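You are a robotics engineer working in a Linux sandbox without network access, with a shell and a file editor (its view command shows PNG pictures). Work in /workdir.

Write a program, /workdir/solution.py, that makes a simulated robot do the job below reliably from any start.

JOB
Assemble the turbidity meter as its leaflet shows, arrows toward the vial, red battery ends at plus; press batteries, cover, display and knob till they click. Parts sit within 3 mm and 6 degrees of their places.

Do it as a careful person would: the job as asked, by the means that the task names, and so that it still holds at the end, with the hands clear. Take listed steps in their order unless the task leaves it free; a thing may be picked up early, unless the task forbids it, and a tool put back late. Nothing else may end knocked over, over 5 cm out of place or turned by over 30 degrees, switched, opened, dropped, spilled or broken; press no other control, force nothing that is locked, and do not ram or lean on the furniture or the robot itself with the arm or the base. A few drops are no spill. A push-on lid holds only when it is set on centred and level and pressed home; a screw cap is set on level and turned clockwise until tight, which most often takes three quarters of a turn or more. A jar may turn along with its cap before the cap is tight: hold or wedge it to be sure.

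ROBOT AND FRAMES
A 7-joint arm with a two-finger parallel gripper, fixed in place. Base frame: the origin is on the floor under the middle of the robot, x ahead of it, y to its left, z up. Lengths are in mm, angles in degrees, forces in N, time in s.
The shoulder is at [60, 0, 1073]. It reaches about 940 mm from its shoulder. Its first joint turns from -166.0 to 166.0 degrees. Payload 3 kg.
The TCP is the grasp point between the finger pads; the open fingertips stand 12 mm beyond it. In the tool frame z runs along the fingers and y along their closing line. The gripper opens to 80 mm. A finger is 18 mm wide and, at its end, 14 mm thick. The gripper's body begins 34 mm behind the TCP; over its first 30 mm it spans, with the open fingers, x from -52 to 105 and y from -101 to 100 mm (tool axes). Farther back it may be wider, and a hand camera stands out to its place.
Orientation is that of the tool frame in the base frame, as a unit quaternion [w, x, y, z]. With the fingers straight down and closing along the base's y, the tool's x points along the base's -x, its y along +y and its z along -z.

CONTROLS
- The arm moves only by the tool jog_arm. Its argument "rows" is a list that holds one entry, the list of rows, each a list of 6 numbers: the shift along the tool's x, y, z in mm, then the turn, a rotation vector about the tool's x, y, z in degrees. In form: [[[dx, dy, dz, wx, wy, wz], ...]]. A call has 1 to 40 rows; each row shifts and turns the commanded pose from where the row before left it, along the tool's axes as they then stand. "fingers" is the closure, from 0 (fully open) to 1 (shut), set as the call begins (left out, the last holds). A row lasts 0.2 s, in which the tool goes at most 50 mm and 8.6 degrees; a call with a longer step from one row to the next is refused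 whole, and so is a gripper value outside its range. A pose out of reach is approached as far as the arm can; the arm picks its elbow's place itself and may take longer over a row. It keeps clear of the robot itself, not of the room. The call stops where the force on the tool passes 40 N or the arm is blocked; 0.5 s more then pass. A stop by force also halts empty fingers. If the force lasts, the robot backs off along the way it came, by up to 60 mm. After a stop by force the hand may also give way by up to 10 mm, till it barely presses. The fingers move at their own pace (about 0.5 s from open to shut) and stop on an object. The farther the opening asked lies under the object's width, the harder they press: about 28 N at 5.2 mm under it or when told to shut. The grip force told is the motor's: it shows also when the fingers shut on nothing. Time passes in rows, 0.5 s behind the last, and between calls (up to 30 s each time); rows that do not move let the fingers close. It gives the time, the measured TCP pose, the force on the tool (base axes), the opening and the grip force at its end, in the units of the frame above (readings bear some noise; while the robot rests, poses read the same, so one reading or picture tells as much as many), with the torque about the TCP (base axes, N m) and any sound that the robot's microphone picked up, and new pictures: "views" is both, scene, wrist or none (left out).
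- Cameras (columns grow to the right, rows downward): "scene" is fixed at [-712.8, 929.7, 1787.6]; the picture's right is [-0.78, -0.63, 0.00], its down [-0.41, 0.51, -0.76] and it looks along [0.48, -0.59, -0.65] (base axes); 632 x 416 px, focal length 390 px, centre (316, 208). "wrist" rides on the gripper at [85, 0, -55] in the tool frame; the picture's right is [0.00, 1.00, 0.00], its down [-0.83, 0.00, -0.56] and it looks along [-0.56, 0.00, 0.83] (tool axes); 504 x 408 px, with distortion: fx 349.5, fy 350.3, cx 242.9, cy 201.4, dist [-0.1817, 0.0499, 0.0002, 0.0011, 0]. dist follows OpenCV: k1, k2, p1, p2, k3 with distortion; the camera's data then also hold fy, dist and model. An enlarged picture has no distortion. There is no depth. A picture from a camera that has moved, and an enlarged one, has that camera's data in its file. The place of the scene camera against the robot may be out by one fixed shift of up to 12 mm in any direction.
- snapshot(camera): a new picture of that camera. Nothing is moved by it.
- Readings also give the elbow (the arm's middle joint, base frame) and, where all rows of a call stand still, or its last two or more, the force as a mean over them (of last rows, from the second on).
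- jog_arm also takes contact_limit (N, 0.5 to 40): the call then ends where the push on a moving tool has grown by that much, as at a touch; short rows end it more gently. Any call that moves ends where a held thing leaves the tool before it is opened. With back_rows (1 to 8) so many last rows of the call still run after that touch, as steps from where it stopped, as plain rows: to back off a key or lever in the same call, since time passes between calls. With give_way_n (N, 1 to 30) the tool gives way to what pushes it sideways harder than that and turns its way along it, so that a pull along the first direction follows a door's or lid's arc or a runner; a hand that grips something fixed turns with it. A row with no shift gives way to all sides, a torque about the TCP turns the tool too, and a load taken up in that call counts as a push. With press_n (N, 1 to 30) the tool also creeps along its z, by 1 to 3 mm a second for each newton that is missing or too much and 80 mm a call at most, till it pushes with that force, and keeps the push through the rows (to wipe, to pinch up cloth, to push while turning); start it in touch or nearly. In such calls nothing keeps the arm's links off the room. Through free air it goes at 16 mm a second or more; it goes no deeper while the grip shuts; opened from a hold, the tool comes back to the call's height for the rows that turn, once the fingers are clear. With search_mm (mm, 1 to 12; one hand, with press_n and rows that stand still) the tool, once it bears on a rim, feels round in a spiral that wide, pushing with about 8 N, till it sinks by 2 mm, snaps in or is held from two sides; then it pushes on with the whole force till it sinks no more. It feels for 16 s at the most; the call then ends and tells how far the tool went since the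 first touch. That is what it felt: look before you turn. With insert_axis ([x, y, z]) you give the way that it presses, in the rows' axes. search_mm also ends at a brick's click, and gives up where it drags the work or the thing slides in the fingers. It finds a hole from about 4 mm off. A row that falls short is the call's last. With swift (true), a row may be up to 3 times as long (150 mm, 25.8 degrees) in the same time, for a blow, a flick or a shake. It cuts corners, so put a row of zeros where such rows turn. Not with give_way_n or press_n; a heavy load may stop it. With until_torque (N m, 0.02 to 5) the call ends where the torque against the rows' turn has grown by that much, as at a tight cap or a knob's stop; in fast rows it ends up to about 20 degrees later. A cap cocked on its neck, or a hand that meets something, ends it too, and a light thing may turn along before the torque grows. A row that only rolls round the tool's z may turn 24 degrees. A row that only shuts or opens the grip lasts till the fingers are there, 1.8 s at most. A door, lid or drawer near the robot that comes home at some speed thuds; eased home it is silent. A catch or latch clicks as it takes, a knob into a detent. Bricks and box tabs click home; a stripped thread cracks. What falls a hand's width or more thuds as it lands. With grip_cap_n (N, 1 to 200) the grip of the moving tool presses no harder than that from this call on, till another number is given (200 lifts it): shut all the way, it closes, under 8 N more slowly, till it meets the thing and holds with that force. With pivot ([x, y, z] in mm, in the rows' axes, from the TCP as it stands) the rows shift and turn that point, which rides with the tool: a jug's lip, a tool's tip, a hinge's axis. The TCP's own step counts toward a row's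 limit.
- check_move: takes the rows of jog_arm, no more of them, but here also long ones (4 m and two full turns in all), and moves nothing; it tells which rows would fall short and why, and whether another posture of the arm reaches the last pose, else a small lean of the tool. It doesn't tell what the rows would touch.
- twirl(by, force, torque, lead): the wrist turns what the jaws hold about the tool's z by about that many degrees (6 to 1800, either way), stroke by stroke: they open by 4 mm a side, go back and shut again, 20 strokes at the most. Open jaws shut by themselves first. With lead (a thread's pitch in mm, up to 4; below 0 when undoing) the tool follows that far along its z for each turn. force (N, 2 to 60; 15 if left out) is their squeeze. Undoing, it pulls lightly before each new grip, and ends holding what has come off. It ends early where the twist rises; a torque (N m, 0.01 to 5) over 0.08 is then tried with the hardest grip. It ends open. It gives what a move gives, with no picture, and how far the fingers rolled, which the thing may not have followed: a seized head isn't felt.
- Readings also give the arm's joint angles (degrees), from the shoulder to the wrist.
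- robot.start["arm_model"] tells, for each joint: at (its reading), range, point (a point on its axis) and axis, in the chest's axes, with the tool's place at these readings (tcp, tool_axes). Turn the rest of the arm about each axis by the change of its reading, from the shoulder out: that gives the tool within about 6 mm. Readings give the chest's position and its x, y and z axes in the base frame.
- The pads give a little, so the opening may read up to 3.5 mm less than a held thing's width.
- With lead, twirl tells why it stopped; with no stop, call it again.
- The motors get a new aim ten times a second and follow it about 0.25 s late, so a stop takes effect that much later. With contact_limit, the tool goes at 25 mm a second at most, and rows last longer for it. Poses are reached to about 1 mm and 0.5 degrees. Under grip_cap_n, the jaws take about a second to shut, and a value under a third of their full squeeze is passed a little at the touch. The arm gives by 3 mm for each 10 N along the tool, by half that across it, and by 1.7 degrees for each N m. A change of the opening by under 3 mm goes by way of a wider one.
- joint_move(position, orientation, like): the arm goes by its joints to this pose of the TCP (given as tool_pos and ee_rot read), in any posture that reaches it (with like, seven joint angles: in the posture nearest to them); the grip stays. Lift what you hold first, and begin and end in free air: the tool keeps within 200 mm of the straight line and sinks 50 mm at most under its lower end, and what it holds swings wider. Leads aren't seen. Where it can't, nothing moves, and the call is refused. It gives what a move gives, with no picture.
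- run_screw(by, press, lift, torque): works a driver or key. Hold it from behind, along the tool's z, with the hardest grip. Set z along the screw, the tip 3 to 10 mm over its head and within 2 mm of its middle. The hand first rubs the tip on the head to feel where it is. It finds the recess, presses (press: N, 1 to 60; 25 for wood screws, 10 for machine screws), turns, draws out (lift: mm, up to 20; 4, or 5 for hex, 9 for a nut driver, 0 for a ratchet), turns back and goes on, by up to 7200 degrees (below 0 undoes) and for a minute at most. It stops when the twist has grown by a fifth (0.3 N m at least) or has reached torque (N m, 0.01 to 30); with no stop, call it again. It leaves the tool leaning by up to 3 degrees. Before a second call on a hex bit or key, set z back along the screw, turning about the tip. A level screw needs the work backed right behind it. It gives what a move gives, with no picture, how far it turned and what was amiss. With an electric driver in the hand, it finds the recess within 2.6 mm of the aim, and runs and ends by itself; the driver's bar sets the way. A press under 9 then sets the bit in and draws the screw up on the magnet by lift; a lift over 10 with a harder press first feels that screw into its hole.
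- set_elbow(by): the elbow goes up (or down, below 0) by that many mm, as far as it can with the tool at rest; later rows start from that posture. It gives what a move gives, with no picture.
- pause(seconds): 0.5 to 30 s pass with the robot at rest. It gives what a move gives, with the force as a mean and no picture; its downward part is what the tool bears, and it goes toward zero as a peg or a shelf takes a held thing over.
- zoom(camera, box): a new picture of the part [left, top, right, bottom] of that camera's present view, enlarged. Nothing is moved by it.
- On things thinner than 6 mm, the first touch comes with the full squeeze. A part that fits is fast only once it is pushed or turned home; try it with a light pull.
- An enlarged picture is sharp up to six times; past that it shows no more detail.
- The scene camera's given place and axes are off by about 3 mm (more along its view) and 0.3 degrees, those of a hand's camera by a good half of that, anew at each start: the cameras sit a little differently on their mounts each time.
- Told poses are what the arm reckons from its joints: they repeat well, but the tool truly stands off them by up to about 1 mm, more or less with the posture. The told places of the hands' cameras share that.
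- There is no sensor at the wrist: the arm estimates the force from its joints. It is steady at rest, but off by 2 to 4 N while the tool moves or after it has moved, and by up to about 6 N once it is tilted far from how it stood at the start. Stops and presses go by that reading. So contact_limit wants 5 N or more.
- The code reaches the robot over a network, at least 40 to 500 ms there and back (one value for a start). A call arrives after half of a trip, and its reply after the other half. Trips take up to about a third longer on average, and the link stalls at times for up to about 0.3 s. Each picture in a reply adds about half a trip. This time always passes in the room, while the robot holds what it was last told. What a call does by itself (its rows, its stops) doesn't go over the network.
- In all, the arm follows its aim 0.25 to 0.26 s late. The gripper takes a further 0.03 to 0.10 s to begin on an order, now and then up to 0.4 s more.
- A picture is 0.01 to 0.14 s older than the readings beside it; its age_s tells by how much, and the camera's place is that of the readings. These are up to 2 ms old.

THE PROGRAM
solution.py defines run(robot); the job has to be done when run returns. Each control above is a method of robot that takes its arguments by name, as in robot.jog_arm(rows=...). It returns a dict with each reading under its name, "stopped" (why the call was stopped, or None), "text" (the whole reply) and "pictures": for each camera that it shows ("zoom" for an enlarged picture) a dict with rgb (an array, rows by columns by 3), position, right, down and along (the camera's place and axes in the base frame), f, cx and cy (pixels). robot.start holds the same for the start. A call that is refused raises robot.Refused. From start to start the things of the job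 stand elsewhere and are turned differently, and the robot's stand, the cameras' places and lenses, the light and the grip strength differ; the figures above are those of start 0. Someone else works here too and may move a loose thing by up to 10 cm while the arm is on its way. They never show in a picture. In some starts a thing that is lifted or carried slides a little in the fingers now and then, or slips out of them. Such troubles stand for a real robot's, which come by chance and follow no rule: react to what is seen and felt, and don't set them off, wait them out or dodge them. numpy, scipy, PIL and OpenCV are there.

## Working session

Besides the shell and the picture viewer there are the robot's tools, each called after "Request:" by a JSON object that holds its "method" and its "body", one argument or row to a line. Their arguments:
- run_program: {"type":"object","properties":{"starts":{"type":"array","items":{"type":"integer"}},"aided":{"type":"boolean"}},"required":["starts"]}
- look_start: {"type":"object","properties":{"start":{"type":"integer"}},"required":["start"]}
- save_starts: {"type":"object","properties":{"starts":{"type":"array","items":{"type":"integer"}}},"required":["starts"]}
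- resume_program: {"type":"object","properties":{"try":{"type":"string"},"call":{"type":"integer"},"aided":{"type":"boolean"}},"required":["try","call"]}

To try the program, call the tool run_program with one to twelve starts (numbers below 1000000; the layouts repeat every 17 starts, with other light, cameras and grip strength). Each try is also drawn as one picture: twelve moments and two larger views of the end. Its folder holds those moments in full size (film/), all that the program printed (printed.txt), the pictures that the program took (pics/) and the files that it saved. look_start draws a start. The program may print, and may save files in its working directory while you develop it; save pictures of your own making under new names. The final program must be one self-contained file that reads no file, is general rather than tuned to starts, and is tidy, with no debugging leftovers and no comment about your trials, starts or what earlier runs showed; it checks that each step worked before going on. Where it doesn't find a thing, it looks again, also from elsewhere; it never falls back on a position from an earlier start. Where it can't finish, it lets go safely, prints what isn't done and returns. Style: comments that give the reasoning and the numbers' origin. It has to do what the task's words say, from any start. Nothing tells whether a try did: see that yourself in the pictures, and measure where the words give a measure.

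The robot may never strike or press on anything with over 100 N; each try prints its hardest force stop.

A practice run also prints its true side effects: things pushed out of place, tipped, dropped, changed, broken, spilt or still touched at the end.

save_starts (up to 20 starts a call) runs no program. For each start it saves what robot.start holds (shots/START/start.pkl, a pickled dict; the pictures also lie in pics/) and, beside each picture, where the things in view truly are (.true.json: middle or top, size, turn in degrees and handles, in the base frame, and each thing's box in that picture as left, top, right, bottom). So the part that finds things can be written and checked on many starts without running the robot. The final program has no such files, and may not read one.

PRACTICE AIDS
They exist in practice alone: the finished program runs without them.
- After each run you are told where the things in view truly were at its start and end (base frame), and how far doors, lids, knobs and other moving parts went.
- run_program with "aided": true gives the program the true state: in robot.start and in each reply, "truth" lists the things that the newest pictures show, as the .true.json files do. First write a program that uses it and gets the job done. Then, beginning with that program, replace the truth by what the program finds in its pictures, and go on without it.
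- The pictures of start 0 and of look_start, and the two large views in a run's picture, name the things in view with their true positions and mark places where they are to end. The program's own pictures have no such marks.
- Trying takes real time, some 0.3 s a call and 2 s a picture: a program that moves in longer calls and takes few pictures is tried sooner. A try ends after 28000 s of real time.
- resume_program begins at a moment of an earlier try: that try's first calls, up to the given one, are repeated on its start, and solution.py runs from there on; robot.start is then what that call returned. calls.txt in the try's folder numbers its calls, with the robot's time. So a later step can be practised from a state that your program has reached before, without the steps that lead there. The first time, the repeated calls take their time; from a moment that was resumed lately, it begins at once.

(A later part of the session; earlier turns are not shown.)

```bash
cd /workdir; cat src/30_view.py src/40_meter.py src/60_arm.py
```

```text
# ---------------------------------------------------------------------------------------------
# Pictures
# ---------------------------------------------------------------------------------------------

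CAMERA_PLACE = np.array([85.0, 0.0, -55.0])     # in the tool frame, from the robot's description


def told_pose(picture):
    axes = np.column_stack([picture[name] for name in ("right", "down", "along")])
    return pose(picture["position"], Rotation.from_matrix(axes).as_matrix())


class Mount:
    """How the hand camera truly stands, given the place that a picture tells.

    The told place has two errors. One stays the same in the base frame; as the camera rides on
    the hand, it shows when told places are compared with tool poses at several turns of the hand.
    The other is the camera's offset on its mount, which only pictures can show.
    """

    def __init__(self, tools, tolds):
        drawn = pose(CAMERA_PLACE, tools[0][:3, :3].T @ tolds[0][:3, :3])
        terms = np.vstack([np.c_[tool[:3, :3], np.eye(3)] for tool in tools])
        gaps = np.vstack([np.c_[told[:3, 3] - (tool @ drawn)[:3, 3],
                                turn_vector(told[:3, :3] @ (tool @ drawn)[:3, :3].T)]
                          for tool, told in zip(tools, tolds)])
        # What the poses leave open stays as the robot's description has it.
        terms, gaps = np.vstack([terms, 0.5 * np.eye(6)[:3]]), np.vstack([gaps, np.zeros((3, 2))])
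        errors = np.linalg.lstsq(terms, gaps, rcond=None)[0]
        self.on_tool = pose(CAMERA_PLACE + errors[:3, 0], turn(*errors[:3, 1]) @ drawn[:3, :3])
        self.shift, self.tilt = errors[3:].T
        self.offset = np.eye(4)

    def tool(self, told):
        steady = pose(told[:3, 3] - self.shift, turn(*-self.tilt) @ told[:3, :3])
        return steady @ inverse(self.on_tool)

    def camera(self, tool):
        return tool @ self.on_tool @ self.offset


class View:
    """A picture of the hand camera with its projection."""

    def __init__(self, picture, mount, opening):
        self.rgb = np.asarray(picture["rgb"], np.float32)
        self.height, self.width = self.rgb.shape[:2]
        self.smooth = cv2.GaussianBlur(self.rgb, (0, 0), 1.0)
        self.focal = np.array([picture["f"], picture.get("fy", picture["f"])], float)
        self.centre = np.array([picture["cx"], picture["cy"]], float)
        self.distortion = np.array(picture.get("dist", np.zeros(5)), float)
        self.told, self.opening = told_pose(picture), opening
        self.place(mount)

    def place(self, mount):
        self.tool = mount.tool(self.told)
        self.camera = mount.camera(self.tool)

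    def project(self, points, camera=None):
        """Pixel coordinates, in which pixel i covers i to i + 1."""
        local = apply(inverse(self.camera if camera is None else camera), points)
        # The lens polynomial folds back far outside the picture, so the slope is limited.
        x, y = np.moveaxis(np.clip(local[..., :2] / np.maximum(local[..., 2:], 1), -1.5, 1.5), -1, 0)
        k1, k2, p1, p2, k3 = self.distortion
        r2 = x * x + y * y
        radial = 1 + r2 * (k1 + r2 * (k2 + r2 * k3))
        bent = np.stack([x * radial + 2 * p1 * x * y + p2 * (r2 + 2 * x * x),
                         y * radial + p1 * (r2 + 2 * y * y) + 2 * p2 * x * y], axis=-1)
        return bent * self.focal + self.centre

    def on_plane(self, pixels, z):
        """Where the rays of these pixels meet the level plane at height z."""
        flat = ((np.asarray(pixels, float) - self.centre) / self.focal).reshape(-1, 1, 2)
        flat = cv2.undistortPoints(flat, np.eye(3), self.distortion).reshape(-1, 2)
        rays = np.c_[flat, np.ones(len(flat))] @ self.camera[:3, :3].T
        eye = self.camera[:3, 3]
        return eye + rays * ((z - eye[2]) / np.minimum(rays[:, 2:], -1e-3))

    def scale(self, point):
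        """Pixels per mm at a point."""
        return self.focal[0] / max(apply(inverse(self.camera), point)[2], 1)

    def holds(self, pixels, margin=0.0):
        return ((pixels >= margin) & (pixels <= [self.width - margin, self.height - margin])).all(-1)

    def sample(self, image, pixels, order=1):
        where = [pixels[..., 1] - 0.5, pixels[..., 0] - 0.5]
        if image.ndim == 2:
            return map_coordinates(image, where, order=order, mode="nearest")
        return np.stack([self.sample(image[..., i], pixels, order) for i in range(3)], axis=-1)

    def paint(self, image, points, value, convex=True):
        """Fill the outline of some points in an image of this view's size."""
        pixels = np.round((self.project(points) - 0.5) * 16).astype(np.int32)
        cv2.fillPoly(image, [cv2.convexHull(pixels) if convex else pixels], value, shift=4)

    def mask(self, point_sets, grow=0):
        image = np.zeros((self.height, self.width), np.uint8)
        for points in point_sets:
            self.paint(image, points, 1)
        grow = int(round(grow))
        return cv2.dilate(image, np.ones((2 * grow + 1,) * 2, np.uint8)) if grow else image

    def finger_mask(self, grow=3):
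        return self.mask([apply(self.tool, piece) for piece in finger_pieces(self.opening)], grow)


def finger_pieces(opening):
    """Convex pieces that cover both fingers, in the tool frame.

    The tip is 18 mm wide, 14 mm thick and 19 mm long; above it the finger slants outward till
    its back stands 27 mm off the pad's face where it meets the body.
    """
    levels = ((12, 9, 0, 14.5), (-8, 9, 0, 15)), ((-8, 9.5, 6, 16), (-36, 11, 14, 28))
    return [np.array([[sx * half, side * (opening / 2 + y), z] for z, half, *ys in piece
                      for y in ys for sx in (-1, 1)]) for piece in levels for side in (-1, 1)]


def picture_normals(view, points, tangents):
    """Pixels of outline points, and unit normals to the right of the outline's direction."""
    pixels = view.project(points)
    way = view.project(points + 0.05 * tangents / np.linalg.norm(tangents, axis=1)[:, None]) - pixels
    return pixels, np.c_[way[:, 1], -way[:, 0]] / (np.linalg.norm(way, axis=1)[:, None] + 1e-9)


def peak_offsets(strength, steps):
    """Where each row of strength peaks (between samples), its height, and whether it is inside."""
    rows, best = np.arange(len(strength)), strength.argmax(axis=1)
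    inside = (best > 0) & (best < len(steps) - 1)
    best = np.clip(best, 1, len(steps) - 2)
    left, top, right = (strength[rows, best + i] for i in (-1, 0, 1))
    between = 0.5 * (left - right) / np.minimum(left - 2 * top + right, -1e-9)
    return steps[best] + np.clip(between, -1, 1) * (steps[1] - steps[0]), top, inside


# ---------------------------------------------------------------------------------------------
# Finding the meter
# ---------------------------------------------------------------------------------------------

SHOULDER = np.array([60.0, 0.0, 1073.0])


def spot_meter(view):
    """Match the pattern of dark openings in the light top against the picture, seen from above.

    Gives the correlation and the pose, good to about 3 mm and 2 degrees.
    """
    cell, z = 2.5, TABLE_HEIGHT + HOUSING_HEIGHT
    size = np.array(HOUSING) - 4
    pattern = np.ones((int(size[1] / cell), int(size[0] / cell)), np.float32)
    half = (np.array(pattern.shape[::-1]) - 1) / 2
    for outline in (*OPENINGS.values(), rectangle(*HEADER.centre[:2], *2 * HEADER.half[:2])):
        cv2.fillPoly(pattern, [np.round((outline / cell + half) * 16).astype(np.int32)], 0, shift=4)
    pattern = cv2.GaussianBlur(pattern, (0, 0), 1.0)
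    grey = np.sqrt(view.smooth.mean(axis=2))
    middle = view.on_plane([view.centre], z)[0]
    steps = np.arange(-200, 200) * cell
    grid = np.stack([*np.meshgrid(steps, steps), np.zeros((400, 400))], axis=-1)
    pixels = (view.project(grid + middle) - 0.5).astype(np.float32)
    above = cv2.remap(grey, pixels[..., 0], pixels[..., 1], cv2.INTER_LINEAR)
    # A little fixed noise keeps the correlation defined where the picture ends.
    above += np.random.default_rng(0).normal(0, 0.1, above.shape).astype(np.float32)
    best = (-1.0, None)
    for yaw in range(0, 360, 3):
        spin = cv2.getRotationMatrix2D((200, 200), yaw, 1)
        match = cv2.matchTemplate(cv2.warpAffine(above, spin, (400, 400), borderMode=cv2.BORDER_REFLECT),
                                  pattern, cv2.TM_CCOEFF_NORMED)
        _, score, _, corner = cv2.minMaxLoc(match)
        if score > best[0]:
            offset = (np.array(corner) + half - 200) * cell
            best = (score, pose(middle + turn(z=yaw) @ [*offset, 0], turn(z=yaw)))
    return best


def meter_edges(names):
    """Points on the rims of these openings and of the housing, and directions that have the
    light top on their right when seen from above."""
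    points, tangents = [], []
    outlines = [(OPENINGS[name], 2.0) for name in names] + [(rectangle(0, 0, *HOUSING)[::-1], 5.0)]
    for outline, spacing in outlines:
        on, side = along_outline(outline, spacing)
        away = np.linalg.norm(on[:, None] - outline[None], axis=2).min(axis=1)
        keep = (away > 1.5) | (len(outline) > 4)        # corners are blurred
        points.append(at_height(on, 0)[keep])
        tangents.append(at_height((np.roll(outline, -1, axis=0) - outline)[side], 0)[keep])
    return np.vstack(points), np.vstack(tangents)


def find_rims(view, points, tangents, reach, hidden):
    """Seek the step from dark to light within reach (mm) of each point.

    Gives the numbers of the points for which there is one, its pixel and its normal.
    """
    pixels, normals = picture_normals(view, points, tangents)
    normals = -normals                          # rows grow downward, which mirrors the picture
    span = max(reach * view.scale(points.mean(axis=0)), 2.5)
    steps = np.arange(-span, span + 0.01, 0.5)
    line = pixels[:, None] + steps[None, :, None] * normals[:, None]
    grey = view.sample(view.smooth.mean(axis=2), line, order=3)
    offset, slope, inside = peak_offsets(np.gradient(grey, steps, axis=1), steps)
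    # A true rim is a step of at least 2 % of the brightness for each pixel; shadows are softer.
    good = (inside & (slope > 0.02 * grey.max(axis=1)) & view.holds(line, 2).all(axis=1)
            & ~view.sample(hidden, line, order=0).any(axis=1))
    return np.flatnonzero(good), (pixels + offset[:, None] * normals)[good], normals[good]


def fit_meter(views, start, spreads, reaches, names=tuple(OPENINGS), covers=()):
    """Fit the meter's pose, and the camera's offset on its mount, to the rims in the views.

    spreads holds how far each may be off: the meter's x, y, z and yaw, the camera's place and
    its turn. covers are the vertices of things that may hide rims. Gives the pose, the further
    offset of the camera, the median miss in mm and the number of rim points that were used.
    """
    points, tangents = meter_edges(names)
    fixed = [apply(start, solid.vertices) for solid in (HEADER, SHAFT)]
    hidden = [view.finger_mask(6) | view.mask([*fixed, *covers], 1.5 * view.scale(start[:3, 3]))
              for view in views]
    spreads = np.array([*spreads[:4], *[spreads[4]] * 3, *[spreads[5]] * 3])

    def unpack(x):
        x = x * spreads
        return pose(start[:3, 3] + x[:3], turn(z=x[3]) @ start[:3, :3]), pose(x[4:7], turn(*x[7:]))

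    def misses(x, found):
        meter, mount = unpack(x)
        return np.concatenate([
            ((view.project(apply(meter, points[used]), camera @ mount) - pixels) * normals).sum(1)
            / view.scale(start[:3, 3]) for view, camera, (used, pixels, normals)
            in zip(views, cameras, found)])

    cameras, x = [view.camera for view in views], np.zeros(10)
    for reach in reaches:
        meter, mount = unpack(x)
        found = []
        for view, camera, mask in zip(views, cameras, hidden):
            view.camera = camera @ mount
            found.append(find_rims(view, apply(meter, points), tangents @ meter[:3, :3].T, reach, mask))
            view.camera = camera
        if sum(len(used) for used, _, _ in found) < 12:
            return start, np.eye(4), np.inf, 0
        # Neighbouring points share their errors, so each counts as good to 0.5 mm only.
        soft = max(reach / 8, 0.1)
        x = least_squares(lambda x: np.r_[softened(misses(x, found), soft) / 0.5, x], x).x
    left = np.abs(misses(x, found))
    return *unpack(x), float(np.median(left)), len(left)


def softened(misses, scale):
    """Residuals whose squares grow only as a logarithm beyond scale, so that strays count little."""
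    return np.sign(misses) * scale * np.sqrt(np.log1p((misses / scale) ** 2))


# ---------------------------------------------------------------------------------------------
# The arm
# ---------------------------------------------------------------------------------------------

FINGERTIP = 12.0                # beyond the TCP
FULL_OPENING = 80.0
TOUCH = 8.0                     # a push that stands clear of the force estimate's 2 to 4 N of error
POINTING_DOWN = np.diag([-1.0, 1.0, -1.0])
# The last joint allows the hand from -119 to 209 degrees about the upright, counted from the
# heading of the arm with the camera on the robot's side. Its middle is 45.
YAW_MIDDLE, YAW_SPAN = 45.0, 152.0


def hand_rotation(yaw, pitch=0.0):
    """Fingers down and the camera looking along yaw; pitch tips the fingers toward the camera."""
    return turn(z=yaw) @ POINTING_DOWN @ turn(y=pitch)


def flange_of(tool):
    """The place of the arm's flange, 207 mm behind the TCP, counted from the shoulder."""
    return tool[:3, 3] - 207 * tool[:3, 2] - SHOULDER


def last_joint(tool):
    """How far the last joint has to turn the hand; a sideways lean adds to the yaw or takes from it."""
    return YAW_MIDDLE + wrap(heading(-flange_of(tool) @ tool[:3, :3]) - YAW_MIDDLE)


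def hand_yaw(tool):
    """The yaw of a tool pose, unwound into the range that the last joint covers."""
    near = heading(flange_of(tool)) + last_joint(tool)
    return near + wrap(heading(tool[:3, 1]) - 90 - near)


def blend(start, end, shares):
    """Poses on the straight way between two, turning through the last joint's free range."""
    yaws = hand_yaw(start), hand_yaw(end)
    first, last = (turn(z=-yaw) @ tool[:3, :3] for yaw, tool in zip(yaws, (start, end)))
    tilt = turn_vector(first.T @ last)
    return [pose(start[:3, 3] + s * (end[:3, 3] - start[:3, 3]),
                 turn(z=yaws[0] + s * (yaws[1] - yaws[0])) @ first @ turn(*s * tilt)) for s in shares]


def steps_between(start, end, shift, angle):
    """Poses from start to end that lie no more than shift and angle apart."""
    swing = abs(hand_yaw(end) - hand_yaw(start))
    first, last = (turn(z=-hand_yaw(tool)) @ tool[:3, :3] for tool in (start, end))
    swing += np.linalg.norm(turn_vector(first.T @ last))
    count = math.ceil(max(np.linalg.norm(end[:3, 3] - start[:3, 3]) / shift, swing / angle, 1))
    return blend(start, end, np.arange(1, count + 1) / count)


def reach_left(tool):
    """By how many mm the arm could stretch farther; below 0 the pose is out of reach.

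    The wrist lies 88 mm beside the flange and gets 719 mm from the shoulder (the links of the
    arm's model). With the flange nearer than 300 mm the arm folds too tightly.
    """
    flange = flange_of(tool)
    x, y, along = flange @ tool[:3, :3]
    return min(719 - math.hypot(along, math.hypot(x, y) - 88), np.hypot(*flange[:2]) - 300,
               7 + YAW_SPAN - abs(last_joint(tool) - YAW_MIDDLE))


def rows_for(chain):
    """The rows of jog_arm that lead from the first pose through the others."""
    steps = [inverse(a) @ b for a, b in zip(chain, chain[1:])]
    return [[[float(v) for v in (*step[:3, 3], *turn_vector(step[:3, :3]))] for step in steps]]


class Setback(Exception):
    """A try went wrong in a way that a new look and another try may mend."""


class Arm:
    """Moves the tool to poses and takes pictures with the hand camera."""

    def __init__(self, robot):
        self.robot, self.clicks = robot, 0
        self.note(robot.start)
        self.aim = self.tool            # the commanded pose, from which the rows count
        self.lens = robot.start["pictures"]["wrist"]
        self.mount = Mount([self.tool], [told_pose(self.lens)])

    def call(self, control, **arguments):
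        try:
            return getattr(self.robot, control)(**arguments)
        except self.robot.Refused as refusal:
            raise Setback(f"the robot refused {control} ({refusal})") from refusal

    def note(self, reply):
        w, x, y, z = reply["ee_rot"]
        self.tool = pose(reply["tool_pos"], Rotation.from_quat([x, y, z, w]).as_matrix())
        self.opening, self.joints = reply["opening"], reply["joint angles"]
        self.clicks += any(word in str(reply.get("heard")) for word in ("snap", "click"))

    def is_at(self, target, shift, angle):
        return is_near(self.tool, target, shift, angle)

    def jog(self, poses, **options):
        """One call through closely spaced poses; False if the arm was stopped or fell short."""
        reply = self.call("jog_arm", rows=rows_for([self.aim, *poses]), **options)
        self.note(reply)
        if reply["stopped"] or "press_n" in options or not self.is_at(poses[-1], 6, 3):
            self.aim = self.tool
            return False
        # The joints stick by some tenths of a mm at random, so the reading corrects the aim in part.
        error = inverse(poses[-1]) @ self.tool
        self.aim = poses[-1] @ pose(0.4 * error[:3, 3], turn(*0.4 * turn_vector(error[:3, :3])))
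        return True

    def go(self, *targets, pace=35.0, rest=1, **options):
        """Go straight from target to target, by pace mm in each row."""
        chain = (self.aim, *targets)
        poses = [p for a, b in zip(chain, chain[1:]) for p in steps_between(a, b, pace, 7.0)]
        poses += [poses[-1]] * rest
        return all(self.jog(poses[first:first + 40], **options) for first in range(0, len(poses), 40))

    def line_up(self, target, point, within):
        """Go to a pose and correct till a point of the tool is this near its place, seen from above."""
        for _ in range(4):
            if not self.go(target, pace=8, contact_limit=TOUCH):
                return False
            if np.hypot(*(apply(self.tool, point) - apply(target, point))[:2]) < within:
                break
        return True

    def feel(self, force):
        """Push straight down, feeling round on a rim till the held part sinks in."""
        down = [float(v) for v in self.aim[:3, :3].T @ -UP]
        self.jog([self.aim] * 3, press_n=force, search_mm=3.5, insert_axis=down)

    def lift_elbow(self):
        """Undo the sideways drift of the elbow, which would in time run a joint to its end."""
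        if abs(self.joints[2]) > 20:
            self.note(self.call("set_elbow", by=300))
            self.aim = self.tool

    def can_follow(self, *targets):
        chain = (self.aim, *targets)
        poses = [p for a, b in zip(chain, chain[1:]) for p in steps_between(a, b, 150, 60)]
        return "would fall short" not in self.call("check_move", rows=rows_for([self.aim, *poses]))

    def set_opening(self, width):
        closure = float(np.clip(1 - width / FULL_OPENING, 0, 1))
        self.note(self.call("jog_arm", rows=[[[0.0] * 6] * 3], fingers=closure))

    def camera_pose(self, position, yaw, pitch):
        """The tool pose that puts the camera at a position."""
        rotation = hand_rotation(yaw, pitch)
        return pose(position - rotation @ CAMERA_PLACE, rotation)

    def snapshot(self):
        return View(self.call("snapshot", camera="wrist")["pictures"]["wrist"], self.mount, self.opening)

    def zoom(self, points, margin=0.1):
        """An enlarged picture that holds these points, as far as the camera sees them."""
        whole = View(self.lens, self.mount, self.opening)
        size = np.array([whole.width, whole.height])
        pixels = np.clip(whole.project(points, self.mount.camera(self.tool)), 0, size)
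        low, high = pixels.min(axis=0), pixels.max(axis=0)
        box = size * np.clip(((high - low) / size).max() * (1 + 2 * margin), 1 / 6, 1)
        corner = np.clip((low + high - box) / 2, 0, size - box)
        reply = self.call("zoom", camera="wrist", box=[int(v) for v in (*corner, *(corner + box))])
        return View(reply["pictures"]["zoom"], self.mount, self.opening)
```

```bash
cd /workdir; cat src/50_parts.py
```

```text
# ---------------------------------------------------------------------------------------------
# Finding and measuring parts
# ---------------------------------------------------------------------------------------------

# Hue, saturation and brightness of each colour, with the housing's cream taken as white. A range
# is (none below, full from, full to, none above); brightness has to allow for the hand's shadow.
ANY = (-2, -1, 999, 1000)
COLOURS = {
    "red": ((-28, -14, 9, 16), (0.22, 0.36, 2, 3), ANY),
    "orange": ((10, 16, 29, 38), (0.32, 0.46, 2, 3), (0.08, 0.16, 9, 10)),
    "yellow": ((34, 39, 64, 78), (0.16, 0.30, 2, 3), ANY),
    "green": ((85, 110, 152, 166), (0.22, 0.35, 2, 3), ANY),
    "teal": ((125, 145, 188, 203), (0.14, 0.26, 2, 3), (-1, 0, 0.55, 0.8)),
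    "blue": ((205, 214, 236, 255), (0.30, 0.42, 2, 3), ANY),
    "screen": ((55, 80, 172, 195), (0.03, 0.07, 0.3, 0.42), (0.2, 0.33, 9, 10)),
    "sample": (ANY, (-1, 0, 0.30, 0.42), (0.08, 0.15, 0.75, 0.95)),
    "grey": (ANY, (-1, 0, 0.30, 0.42), (0.06, 0.12, 0.7, 0.95)),
    "black": (ANY, (-1, 0, 0.40, 0.60), (-1, 0, 0.3, 0.45)),
    "paper": (ANY, (-1, 0, 0.14, 0.24), (0.2, 0.35, 9, 10)),
    "white": (ANY, (-1, 0, 0.14, 0.26), (0.25, 0.42, 9, 10)),
}
DARK = ("grey", "black", "sample")

RESTING = (5, 5, 0.02, 0.01, 0.01, 10)      # what fit_part may change of a part on a level floor
FOUND = 0.55                                # the least rating at which a part counts as found


def ramp(value, low, high):
    return np.clip((value - low) / (high - low), 0, 1)


def housing_white(views, meter):
    """The colour of the housing's top; pixels that are burnt out give only its brightness."""
    strip = np.stack(np.meshgrid(np.arange(-100, 30, 3.0), [-44, -40, -36, -32]), -1).reshape(-1, 2)
    front = np.c_[np.arange(-100, 100, 3.0), np.tile([-HOUSING[1] / 2, -3], (67, 1))]
    seen = []
    for view in views:
        faces_camera = apply(inverse(meter), view.camera[:3, 3])[1] < -100
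        points = np.vstack([at_height(strip, 0), front[:len(front) * faces_camera]])
        pixels = view.project(apply(meter, points))
        clear = view.holds(pixels, 2) & (view.sample(view.finger_mask(6), pixels, 0) == 0)
        seen.append(view.sample(view.smooth, pixels[clear]))
    seen = np.vstack(seen)
    brightest = seen.max(axis=1)
    usable = seen[brightest <= max(245, np.percentile(brightest, 5))]
    tint = np.median(usable / usable.max(axis=1, keepdims=True), axis=0)
    return (tint * np.percentile(brightest, 80)).astype(np.float32)


class Scan:
    """A view made ready for finding parts in it.

    covers are the vertices of things in front of which nothing is sought. On the table a dark part
    is darker than what lies round it; in the hand or in the meter it has any ground.
    """

    def __init__(self, view, white, covers=(), any_ground=False):
        self.view, self.any_ground = view, any_ground
        balanced = view.smooth / white
        # A channel that is burnt out is at least as bright as the others.
        balanced += ramp(view.smooth, 235, 250) * (balanced.max(axis=2, keepdims=True) - balanced)
        self.hsv = cv2.cvtColor(balanced, cv2.COLOR_RGB2HSV)
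        # White was taken in the hand's shadow. The mat is about 0.85 of it, so where the ground is
        # brighter than that, the light is stronger.
        self.hsv[..., 2] /= np.maximum(self.ground(self.hsv[..., 2]) / 0.85, 1)
        # In logarithms a shadow shifts brightness alone. Tints differ less than brightness does,
        # but are steadier, so they count threefold.
        logs = np.log(balanced + 0.05)
        self.shade = logs.mean(axis=2)
        self.looks = logs * 3 - self.shade[..., None] * (3 - 3 ** -0.5)
        self.hidden = view.mask(covers) | view.finger_mask()
        self.known = {}

    def ground(self, image):
        """An image of brightness with all dark things closed over that are up to 95 mm wide."""
        view = self.view
        reach = min(int(95 * view.scale(view.on_plane([view.centre], TABLE_HEIGHT)[0]) / 4), 60) | 1
        small = cv2.morphologyEx(image[::4, ::4], cv2.MORPH_CLOSE, np.ones((reach, reach)))
        return cv2.resize(small, image.shape[::-1])

    def colour(self, name):
        """How well each pixel fits a colour, from 0 to 1."""
        if name not in self.known:
            fit = np.ones(self.shade.shape, np.float32)
            for channel, (a, b, c, d) in enumerate(COLOURS[name]):
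                value = self.hsv[..., channel]
                if channel == 0 and name == "red":
                    value = wrap(value)
                fit *= ramp(value, a, b) * ramp(value, d, c)
            self.known[name] = fit
        return self.known[name]

    def border(self, name, inner, outer):
        """How much each pair of pixels looks like the two sides of that colour's border.

        Gives that and whether the pair can be seen at all.
        """
        def index(pixels):
            return (np.clip(pixels[..., 1], 0, self.view.height - 1).astype(int),
                    np.clip(pixels[..., 0], 0, self.view.width - 1).astype(int))

        a, b = index(inner), index(outer)
        seen = self.view.holds(inner, 1) & self.view.holds(outer, 1) & (self.hidden[a] == 0)
        if name in (*DARK, "white", "paper"):   # these are known by the contrast alone
            seen &= self.hidden[b] == 0
        fit = self.colour(name)
        richer = self.hsv[a][..., 1] - self.hsv[b][..., 1]
        if name == "paper":         # paler than the mat and the table, which its printed lines are not
            value = fit[a] * ramp(-richer, 0.04, 0.10)
        elif name in (*DARK, "white"):
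            value = fit[a] * ramp(np.linalg.norm(self.looks[a] - self.looks[b], axis=-1), 0.08, 0.22)
            if name in DARK and not self.any_ground:
                # Where the light falls on the sample, it still is yellower than the blue-grey mat.
                yellower = (self.looks[a] - self.looks[b]) @ [1, 0, -1] * (name == "sample")
                value *= np.maximum(ramp(self.shade[b] - self.shade[a], -0.15, 0.05), ramp(yellower, 0.2, 0.5))
        else:                       # the table and the mat may have the same hue, but are paler
            value = fit[a] * np.maximum(1 - 0.8 * fit[b], ramp(richer, 0.04, 0.12))
        if name == "teal":          # the display's green case shows only at its sides; its top is dark
            dark, seen = self.border("grey", inner, outer)
            value = np.maximum(value, dark)
        return value * seen, seen


def outline(view, kind, where, spacing, marks=False):
    """Points along the part's outline in this view, for each colour that it has.

    Yields the colour, the points in the part's frame, their pixels and the outward normals.
    """
    shapes = []
    for solid in kind.seen_from(apply(inverse(where), view.camera[:3, 3])):
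        pixels = view.project(apply(where, solid.vertices)).astype(np.float32)
        hull = cv2.convexHull(pixels, returnPoints=False)[:, 0]
        shapes.append((solid.colour, solid.vertices[hull], pixels[hull]))
    hulls = [pixels for _, _, pixels in shapes]
    if marks and angle_between(where[:3, 2], view.camera[:3, 3] - where[:3, 3]) < 72:
        shapes += [(colour, corners[::-1], view.project(apply(where, corners[::-1])))
                   for corners, colour in kind.marks[-1:]]
    scale = view.scale(where[:3, 3])
    for number, (colour, corners, pixels) in enumerate(shapes):
        sides = np.roll(pixels, -1, axis=0) - pixels
        lengths = np.linalg.norm(sides, axis=1) + 1e-6
        points, side = along_outline(corners, spacing * scale, lengths)
        normals = (np.c_[sides[:, 1], -sides[:, 0]] / lengths[:, None])[side]
        on = view.project(apply(where, points))
        keep = np.ones(len(on), bool)
        for other, hull in enumerate(hulls):
            # A solid's outline ends behind a nearer solid, and is lost before one of its colour.
            if other != number < len(hulls) and (other < number or shapes[other][0] == colour):
                keep &= [cv2.pointPolygonTest(hull, (u, v), False) < 0
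                         for u, v in on + normals * scale]
        if keep.any():
            yield colour, points[keep], on[keep], normals[keep]


def support(scan, kind, where, gap, shifts=np.zeros((1, 2)), spacing=4.0, marks=False):
    """The share of the part's outline that the picture bears out, for each shift in pixels.

    Each side of the outline is sampled gap mm from it. An outline of which less than 60 % can
    be seen counts as lacking the rest.
    """
    gap = max(gap * scan.view.scale(where[:3, 3]), 2.4)
    total, seen, count = 0.0, 0.0, 0
    for colour, _, pixels, normals in outline(scan.view, kind, where, spacing, marks):
        on = pixels[None] + shifts[:, None]
        value, visible = scan.border(colour, on - gap * normals, on + gap * normals)
        total, seen, count = total + value.sum(1), seen + visible.sum(1), count + len(pixels)
    return total / np.maximum(seen, 0.6 * count)


def filling(scan, kind, where):
    """How well the colours inside the outline agree: the worst of the part's colours."""
    view = scan.view
    labels = np.zeros(scan.shade.shape, np.uint8)
    eye = apply(inverse(where), view.camera[:3, 3])
    names = []
    for solid in kind.seen_from(eye)[::-1]:
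        names.append(solid.colour)
        view.paint(labels, apply(where, solid.vertices), len(names))
    if eye[2] > kind.size[2] / 2 + 0.25 * np.linalg.norm(eye):
        for corners, colour in kind.marks:
            names.append(colour)
            view.paint(labels, apply(where, corners), len(names), convex=False)
    labels[scan.hidden > 0] = 0
    shares = [scan.colour(name)[labels == number].mean() for number, name in enumerate(names, 1)
              if (name == "screen" if "screen" in names else number <= len(kind.solids))
              and (labels == number).sum() > 20]
    return min(shares, default=0.0)


def rating(scan, kind, where):
    """From 0 to 1, how well a fitted part agrees with the picture; true parts reach 0.7 or more."""
    return float(support(scan, kind, where, 1.2, spacing=2.0)[0]
                 * ramp(filling(scan, kind, where), 0.15, 0.55))


def fit_part(scans, kind, start, axes, spreads, reaches, prior=None):
    """Fit a part's pose to its outline and marks.

    The pose may leave prior (else start) by about spreads: three shifts along the columns of
    axes, and three turns about them. reaches are the distances searched, in mm, round by round.
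    """
    prior = start if prior is None else prior
    spreads = np.array(spreads, float)
    x = np.r_[(start[:3, 3] - prior[:3, 3]) @ axes,
              turn_vector(start[:3, :3] @ prior[:3, :3].T) @ axes] / spreads

    def unpack(x):
        x = x * spreads
        return pose(prior[:3, 3] + axes @ x[:3], turn(*axes @ x[3:]) @ prior[:3, :3])

    def misses(x, found):
        where = unpack(x)
        return np.concatenate([((view.project(apply(where, points)) - pixels) * normals).sum(1)
                               / view.scale(where[:3, 3]) for view, points, pixels, normals in found])

    for reach in reaches:
        found = [(scan.view, *edge) for scan in scans
                 for edge in find_borders(scan, kind, unpack(x), reach)]
        if sum(len(points) for _, points, _, _ in found) < 8:
            break
        soft = max(reach / 5, 0.15)
        x = least_squares(lambda x: np.r_[softened(misses(x, found), soft) / 0.4, x], x,
                          max_nfev=8).x
    return unpack(x)


def find_borders(scan, kind, where, reach):
    """For points on the outline, the nearest clear border of the right colour along the normal."""
    view = scan.view
    scale = view.scale(where[:3, 3])
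    # The leaflet is sampled farther from its edge, so that its printed lines do not count.
    span, gap = max(reach * scale, 2.5), max((3 if kind is LEAFLET else 0.7) * scale, 2.0)
    steps = np.linspace(-span, span, 2 * math.ceil(span / 0.7) + 1)
    for colour, points, pixels, normals in outline(view, kind, where, 1.3, marks=True):
        line = pixels[:, None] + steps[None, :, None] * normals[:, None]
        inner, outer = line - gap * normals[:, None], line + gap * normals[:, None]
        likely, seen = scan.border(colour, inner, outer)
        # The steepest change of the picture's own values marks the border without bias.
        slope = np.linalg.norm(np.gradient(view.sample(view.smooth, line), steps, axis=1), axis=2)
        slope = cv2.GaussianBlur(slope, (7, 1), 1.2)
        likely = cv2.dilate(likely.astype(np.float32), np.ones((1, 3), np.uint8))
        offset, height, inside = peak_offsets(slope * likely * (1 - 0.4 * (steps / span) ** 2), steps)
        good = inside & (likely.max(axis=1) > 0.4) & (seen.mean(axis=1) > 0.7) & (height > 0.8)
        if good.any():
            yield points[good], (pixels + offset[:, None] * normals)[good], normals[good]


def held_support(scan, kind, hold):
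    return support(scan, kind, scan.view.tool @ hold, 0.7, spacing=1.5, marks=True)[0]


def see_held(scan, kind, hold, slides):
    """A held part's pose in the tool frame, as it appears. It can slide and tip only along the pads.

    slides lists the (shift along the fingers, tilt) from which the fit starts.
    """
    tool, fits = scan.view.tool, []
    for slide, tilt in slides:
        start = tool @ pose((0, 0, slide), turn(y=tilt)) @ hold
        seen = inverse(tool) @ fit_part([scan], kind, start, tool[:3, :3], (2, 0.5, 2, 0.3, 2, 0.3),
                                        (4, 2.5, 1.5, 1), tool @ hold)
        fits.append((held_support(scan, kind, seen) - 0.004 * slide, seen))
    score, seen = max(fits, key=lambda fit: fit[0])
    return seen if score > 0.4 else hold


def read_direction(scans, kind, where, flips=False):
    """Of the poses that give the same outline, the one whose signs lie as in the pictures.

    Only with flips may the part's top and bottom change places.
    """
    quarters = (0,) if not kind.marks else range(0, 4, 1 if kind.size[0] == kind.size[1] else 2)
    turns = [turn(x=over) @ turn(z=90 * quarter) for over in (0, 180)[:1 + flips] for quarter in quarters]
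    return max((where @ pose(rotation=spin) for spin in turns),
               key=lambda turned: sum(evidence(scan, sign, turned) for scan in scans for sign in kind.signs))


def evidence(scan, sign, where):
    """Above 0 if the picture shows the sign on its face, below 0 if not, 0 if the face is not in sight.

    The measure is the share of the face's variation in colour that the sign explains.
    """
    view, points = scan.view, apply(where, sign.points)
    facing = math.cos(math.radians(angle_between(where[:3, :3] @ sign.normal, view.camera[:3, 3] - points[0])))
    pixels = view.project(points)
    clear = view.holds(pixels) & (view.sample(scan.hidden, pixels, 0) == 0)
    if facing < 0.3 or min(clear[sign.marked].mean(), clear[~sign.marked].mean()) < 0.5:
        return 0.0
    looks, marked = view.sample(scan.looks, pixels[clear]), sign.marked[clear]
    contrast = np.linalg.norm(looks[marked].mean(axis=0) - looks[~marked].mean(axis=0))
    explained = marked.var() * contrast ** 2 / (looks.var(axis=0).sum() + 1e-6)
    return facing * (explained * ramp(contrast, 0.05, 0.15) - 0.25)


def see_seated(scan, step, seat):
    """The rating and the pose of a part in or on its place, which leaves it little room sideways."""
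    fits = []
    for height in (0, CLIP_HEIGHT) if step.kind is BATTERY else np.arange(0, step.entry + 1, 4.0)[:6]:
        shown = step.kind if step.clicks else step.kind.above(-step.place[2, 3] - height)
        where = fit_part([scan], shown, raised(seat, height), np.eye(3), (0.6, 0.6, 0.6, 0.01, 0.01, 2), (3, 1.5))
        fits.append((support(scan, shown, where, 0.8, spacing=1.5)[0], rating(scan, shown, where), where))
    _, score, where = max(fits, key=lambda fit: fit[0])
    return score, read_direction([scan], step.kind, where)


def is_still_there(scan, thing):
    return support(scan, thing.kind, thing.where, 2.5)[0] > 0.3


def resting(kind, rotation, x, y, floor):
    """The pose of a part that is turned so and rests on a level floor."""
    return pose((x, y, floor - (kind.vertices @ rotation.T)[:, 2].min()), rotation)


def outline_period(kind, rotation):
    """The turn about the upright after which a resting part's outline looks the same."""
    if kind is BATTERY or (kind is VIAL and abs(rotation[2, 2]) < 0.5):
        return 360
    if kind.period == 0 and abs(rotation[2, 2]) > 0.5:
        return 1
    extent = np.ptp(kind.vertices @ rotation.T, axis=0)
    return 90 if abs(extent[0] - extent[1]) < 1 else 180


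def seek(scan, kind, floor, cells, rotation):
    """Look for parts of a kind that rest on a floor in one attitude, in square cells 40 mm wide.

    Gives (rating, pose) for the likeliest few, best first.
    """
    view = scan.view
    upright = rotation[2, 2] > 0.5
    telling = "screen" if kind is DISPLAY and upright else kind.solids[0 if kind is BATTERY else -1].colour
    cell = np.stack(np.meshgrid(*[np.arange(-20, 20.1, 2.5)] * 2, [0.0]), axis=-1).reshape(-1, 3)
    plain = scan.colour(telling) * (scan.hidden == 0)
    if telling in DARK:         # darker than what lies round it, which shadows are by less
        plain = plain * (scan.ground(scan.shade) - scan.shade > 0.15)
    guesses = []
    for x, y in cells:
        middle = resting(kind, rotation, x, y, floor)[:3, 3]
        places = middle + cell
        pixels = view.project(places)
        # The colour has to show near the middle, or where the vial has its cap.
        probes = view.project(places + UP * 24 * (kind is VIAL and upright))
        spread = np.ones((21 if kind is VIAL and not upright else 7,) * 2, np.uint8)
        near = cv2.dilate((view.sample(plain, probes, 0) * view.holds(probes)).reshape(17, 17), spread).ravel() > 0.5
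        if not near.any():
            continue
        shifts = (pixels - view.project(middle))[near]
        best = (0.0, None)
        for yaw in range(0, outline_period(kind, rotation), 10 if max(kind.size) > 40 else 15):
            where = pose(middle, turn(z=yaw) @ rotation)
            scores = support(scan, kind, where, 3.0, shifts, max(kind.size) / 7)
            if scores.max() > best[0]:
                best = (scores.max(), pose(places[near][scores.argmax()], where[:3, :3]))
        guesses.append(best)
    found, tried = [], []
    for score, where in sorted(guesses, key=lambda guess: -guess[0]):
        if score < 0.35 or len(tried) >= 5:
            break
        if all(np.linalg.norm(where[:3, 3] - other[:3, 3]) > 8 for other in tried):
            tried.append(where)
            where = fit_part([scan], kind, where, np.eye(3), RESTING, (4, 2.5))
            where = read_direction([scan], kind, where)
            found.append((rating(scan, kind, where), where))
    return sorted(found, key=lambda item: -item[0])


def leaflet_at(meter, x, y):
    """The pose of a leaflet that leans back from this place in the meter's frame."""
    return meter @ pose((x, y, 3 - HOUSING_HEIGHT), turn(x=-LEAFLET_LEAN))


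def find_leaflet(views, white, meter):
    """Fit the leaflet, which stands behind the meter, to its outline."""
    scans = [Scan(view, white, [apply(meter, HOUSING_KIND.vertices)]) for view in views]

    def agreement(where):
        return np.mean([support(scan, LEAFLET, where, 5.0, spacing=10.0)[0] for scan in scans])

    guesses = [leaflet_at(meter, x, y) for x in range(-120, 121, 8) for y in range(52, 125, 8)]
    return fit_part(scans, LEAFLET, max(guesses, key=agreement), meter[:3, :3],
                    (8, 8, 0.01, 0.01, 0.01, 1), (8, 4, 3))


class Thing:
    """A part, or the battery rest, at a pose."""

    def __init__(self, kind, where):
        self.kind, self.where = kind, where

    @property
    def vertices(self):
        return apply(self.where, self.kind.vertices)

    @property
    def upright(self):
        return self.where[2, 2] > math.cos(math.radians(3))

    def distance(self, points):
        local = apply(inverse(self.where), points)
        return min(np.min(solid.distance(local)) for solid in self.kind.solids)

    def overlaps(self, other):
        """Whether the middle of one lies in the other."""
        return min(self.distance(other.where[:3, 3]), other.distance(self.where[:3, 3])) < 4


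def is_over(points, frame, size, margin):
    """Whether points lie, seen from above, within a margin of a rectangle round a frame's origin."""
    return (np.abs(apply(inverse(frame), points)[..., :2]) < np.array(size) / 2 + margin).all(axis=-1)


def is_open(points, meter, leaflet, margin):
    """Whether points lie, seen from above, by a margin off the housing and the leaflet."""
    behind = apply(inverse(leaflet @ pose(rotation=turn(x=LEAFLET_LEAN))), points)
    return (~is_over(points, meter, HOUSING, margin)
            & ((np.abs(behind[..., 0]) > LEAFLET.size[0] / 2 + margin) | (behind[..., 1] < -margin)))


def agreed_rating(scans, thing):
    """The mean of a thing's two best ratings in the views that hold all of it."""
    ratings = sorted(rating(scan, thing.kind, thing.where) for scan in scans
                     if scan.view.holds(scan.view.project(thing.vertices)).all())[-2:]
    return sum(ratings) / (2 if len(ratings) == 2 else 1.2)


def attitudes(kind):
    """The ways in which a fallen part may lie, as far as they differ in outline."""
    turns = {LENS: (turn(y=90), turn(x=90)), DISPLAY: (turn(x=90), turn(x=-90), turn(x=180)),
             BATTERY: (), COVER: ()}
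    return (turn(), *turns.get(kind, [turn(y=90)]))


def candidates(scans, kind, floor, cells, rotations):
    """Rated things of a kind, each fitted to all the views that show it."""
    guesses = [guess for scan in scans for rotation in rotations
               for guess in seek(scan, kind, floor, cells, rotation)]
    found, tried = [], []
    for score, where in sorted(guesses, key=lambda guess: -guess[0]):
        if score < 0.3 or any(np.linalg.norm(where[:3, 3] - other[:3, 3]) < 6
                              and np.allclose(where[2, :3], other[2, :3], atol=0.3) for other in tried):
            continue
        tried.append(where)
        near = [scan for scan in scans if scan.view.holds(scan.view.project(where[:3, 3]))]
        thing = Thing(kind, fit_part(near, kind, where, np.eye(3), RESTING, (4, 2)))
        found.append((agreed_rating(near, thing), thing))
    return found


def map_table(scans, meter, leaflet, wanted, fallen):
    """Find the loose things; wanted lists a kind once for each of its things.

    The fallen kinds are also sought on their sides and on the housing.
    """
    cells = at_height(list(itertools.product(range(-480, 481, 40), repeat=2)), 0) + meter[:3, 3]
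    cells, floor = cells[is_over(cells, meter, TABLE, 20)], meter[2, 3] - HOUSING_HEIGHT
    table, housing = cells[is_open(cells, meter, leaflet, -20), :2], cells[is_over(cells, meter, HOUSING, 20), :2]
    rated = []
    for kind in dict.fromkeys(wanted):
        rotations = attitudes(kind)[:None if kind in fallen else 1]
        rated += [(score, thing) for score, thing in candidates(scans, kind, floor, table, rotations)
                  if is_open(thing.where[:3, 3], meter, leaflet, 3)]
        if kind in fallen:
            rated += [(score, thing) for score, thing in candidates(scans, kind, meter[2, 3], housing, rotations)
                      if is_over(thing.where[:3, 3], meter, HOUSING, 0)]
    found, wanted = [], list(wanted)
    for score, thing in sorted(rated, key=lambda candidate: -candidate[0]):
        if score > FOUND - 0.05 and thing.kind in wanted and not any(
                thing.overlaps(other) for other in found if {thing.kind, other.kind} != {BATTERY, REST}):
            wanted.remove(thing.kind)
            found.append(thing)
    for rest, thing in itertools.permutations(found, 2):
        if rest.kind is REST and is_over(thing.where[:3, 3], rest.where, REST.size[:2], 0):
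            thing.where = fit_part(scans, thing.kind, raised(thing.where, REST_HEIGHT), np.eye(3), RESTING, (6, 3))
    map_table.all = rated
    return found


def settle(scans, thing, floors):
    """How a thing lies, from close views on several sides."""
    kind = thing.kind

    def agreement(where):
        return np.mean([support(scan, kind, where, 0.8, spacing=1.5)[0] for scan in scans])

    poses = [other.where for floor in floors
             for _, other in candidates(scans, kind, floor, [thing.where[:2, 3]], attitudes(kind))]
    best = max((fit_part(scans, kind, where, np.eye(3), RESTING, (2, 1)) for where in [thing.where, *poses]),
               key=agreement)
    # It may also lie on the rim of something, if that explains the pictures clearly better.
    leaning = fit_part(scans, kind, best, np.eye(3), (5, 5, 5, 10, 10, 10), (6, 4, 2, 1))
    best = leaning if agreement(leaning) > agreement(best) + 0.15 else best
    return read_direction(scans, kind, best, flips=True)
```

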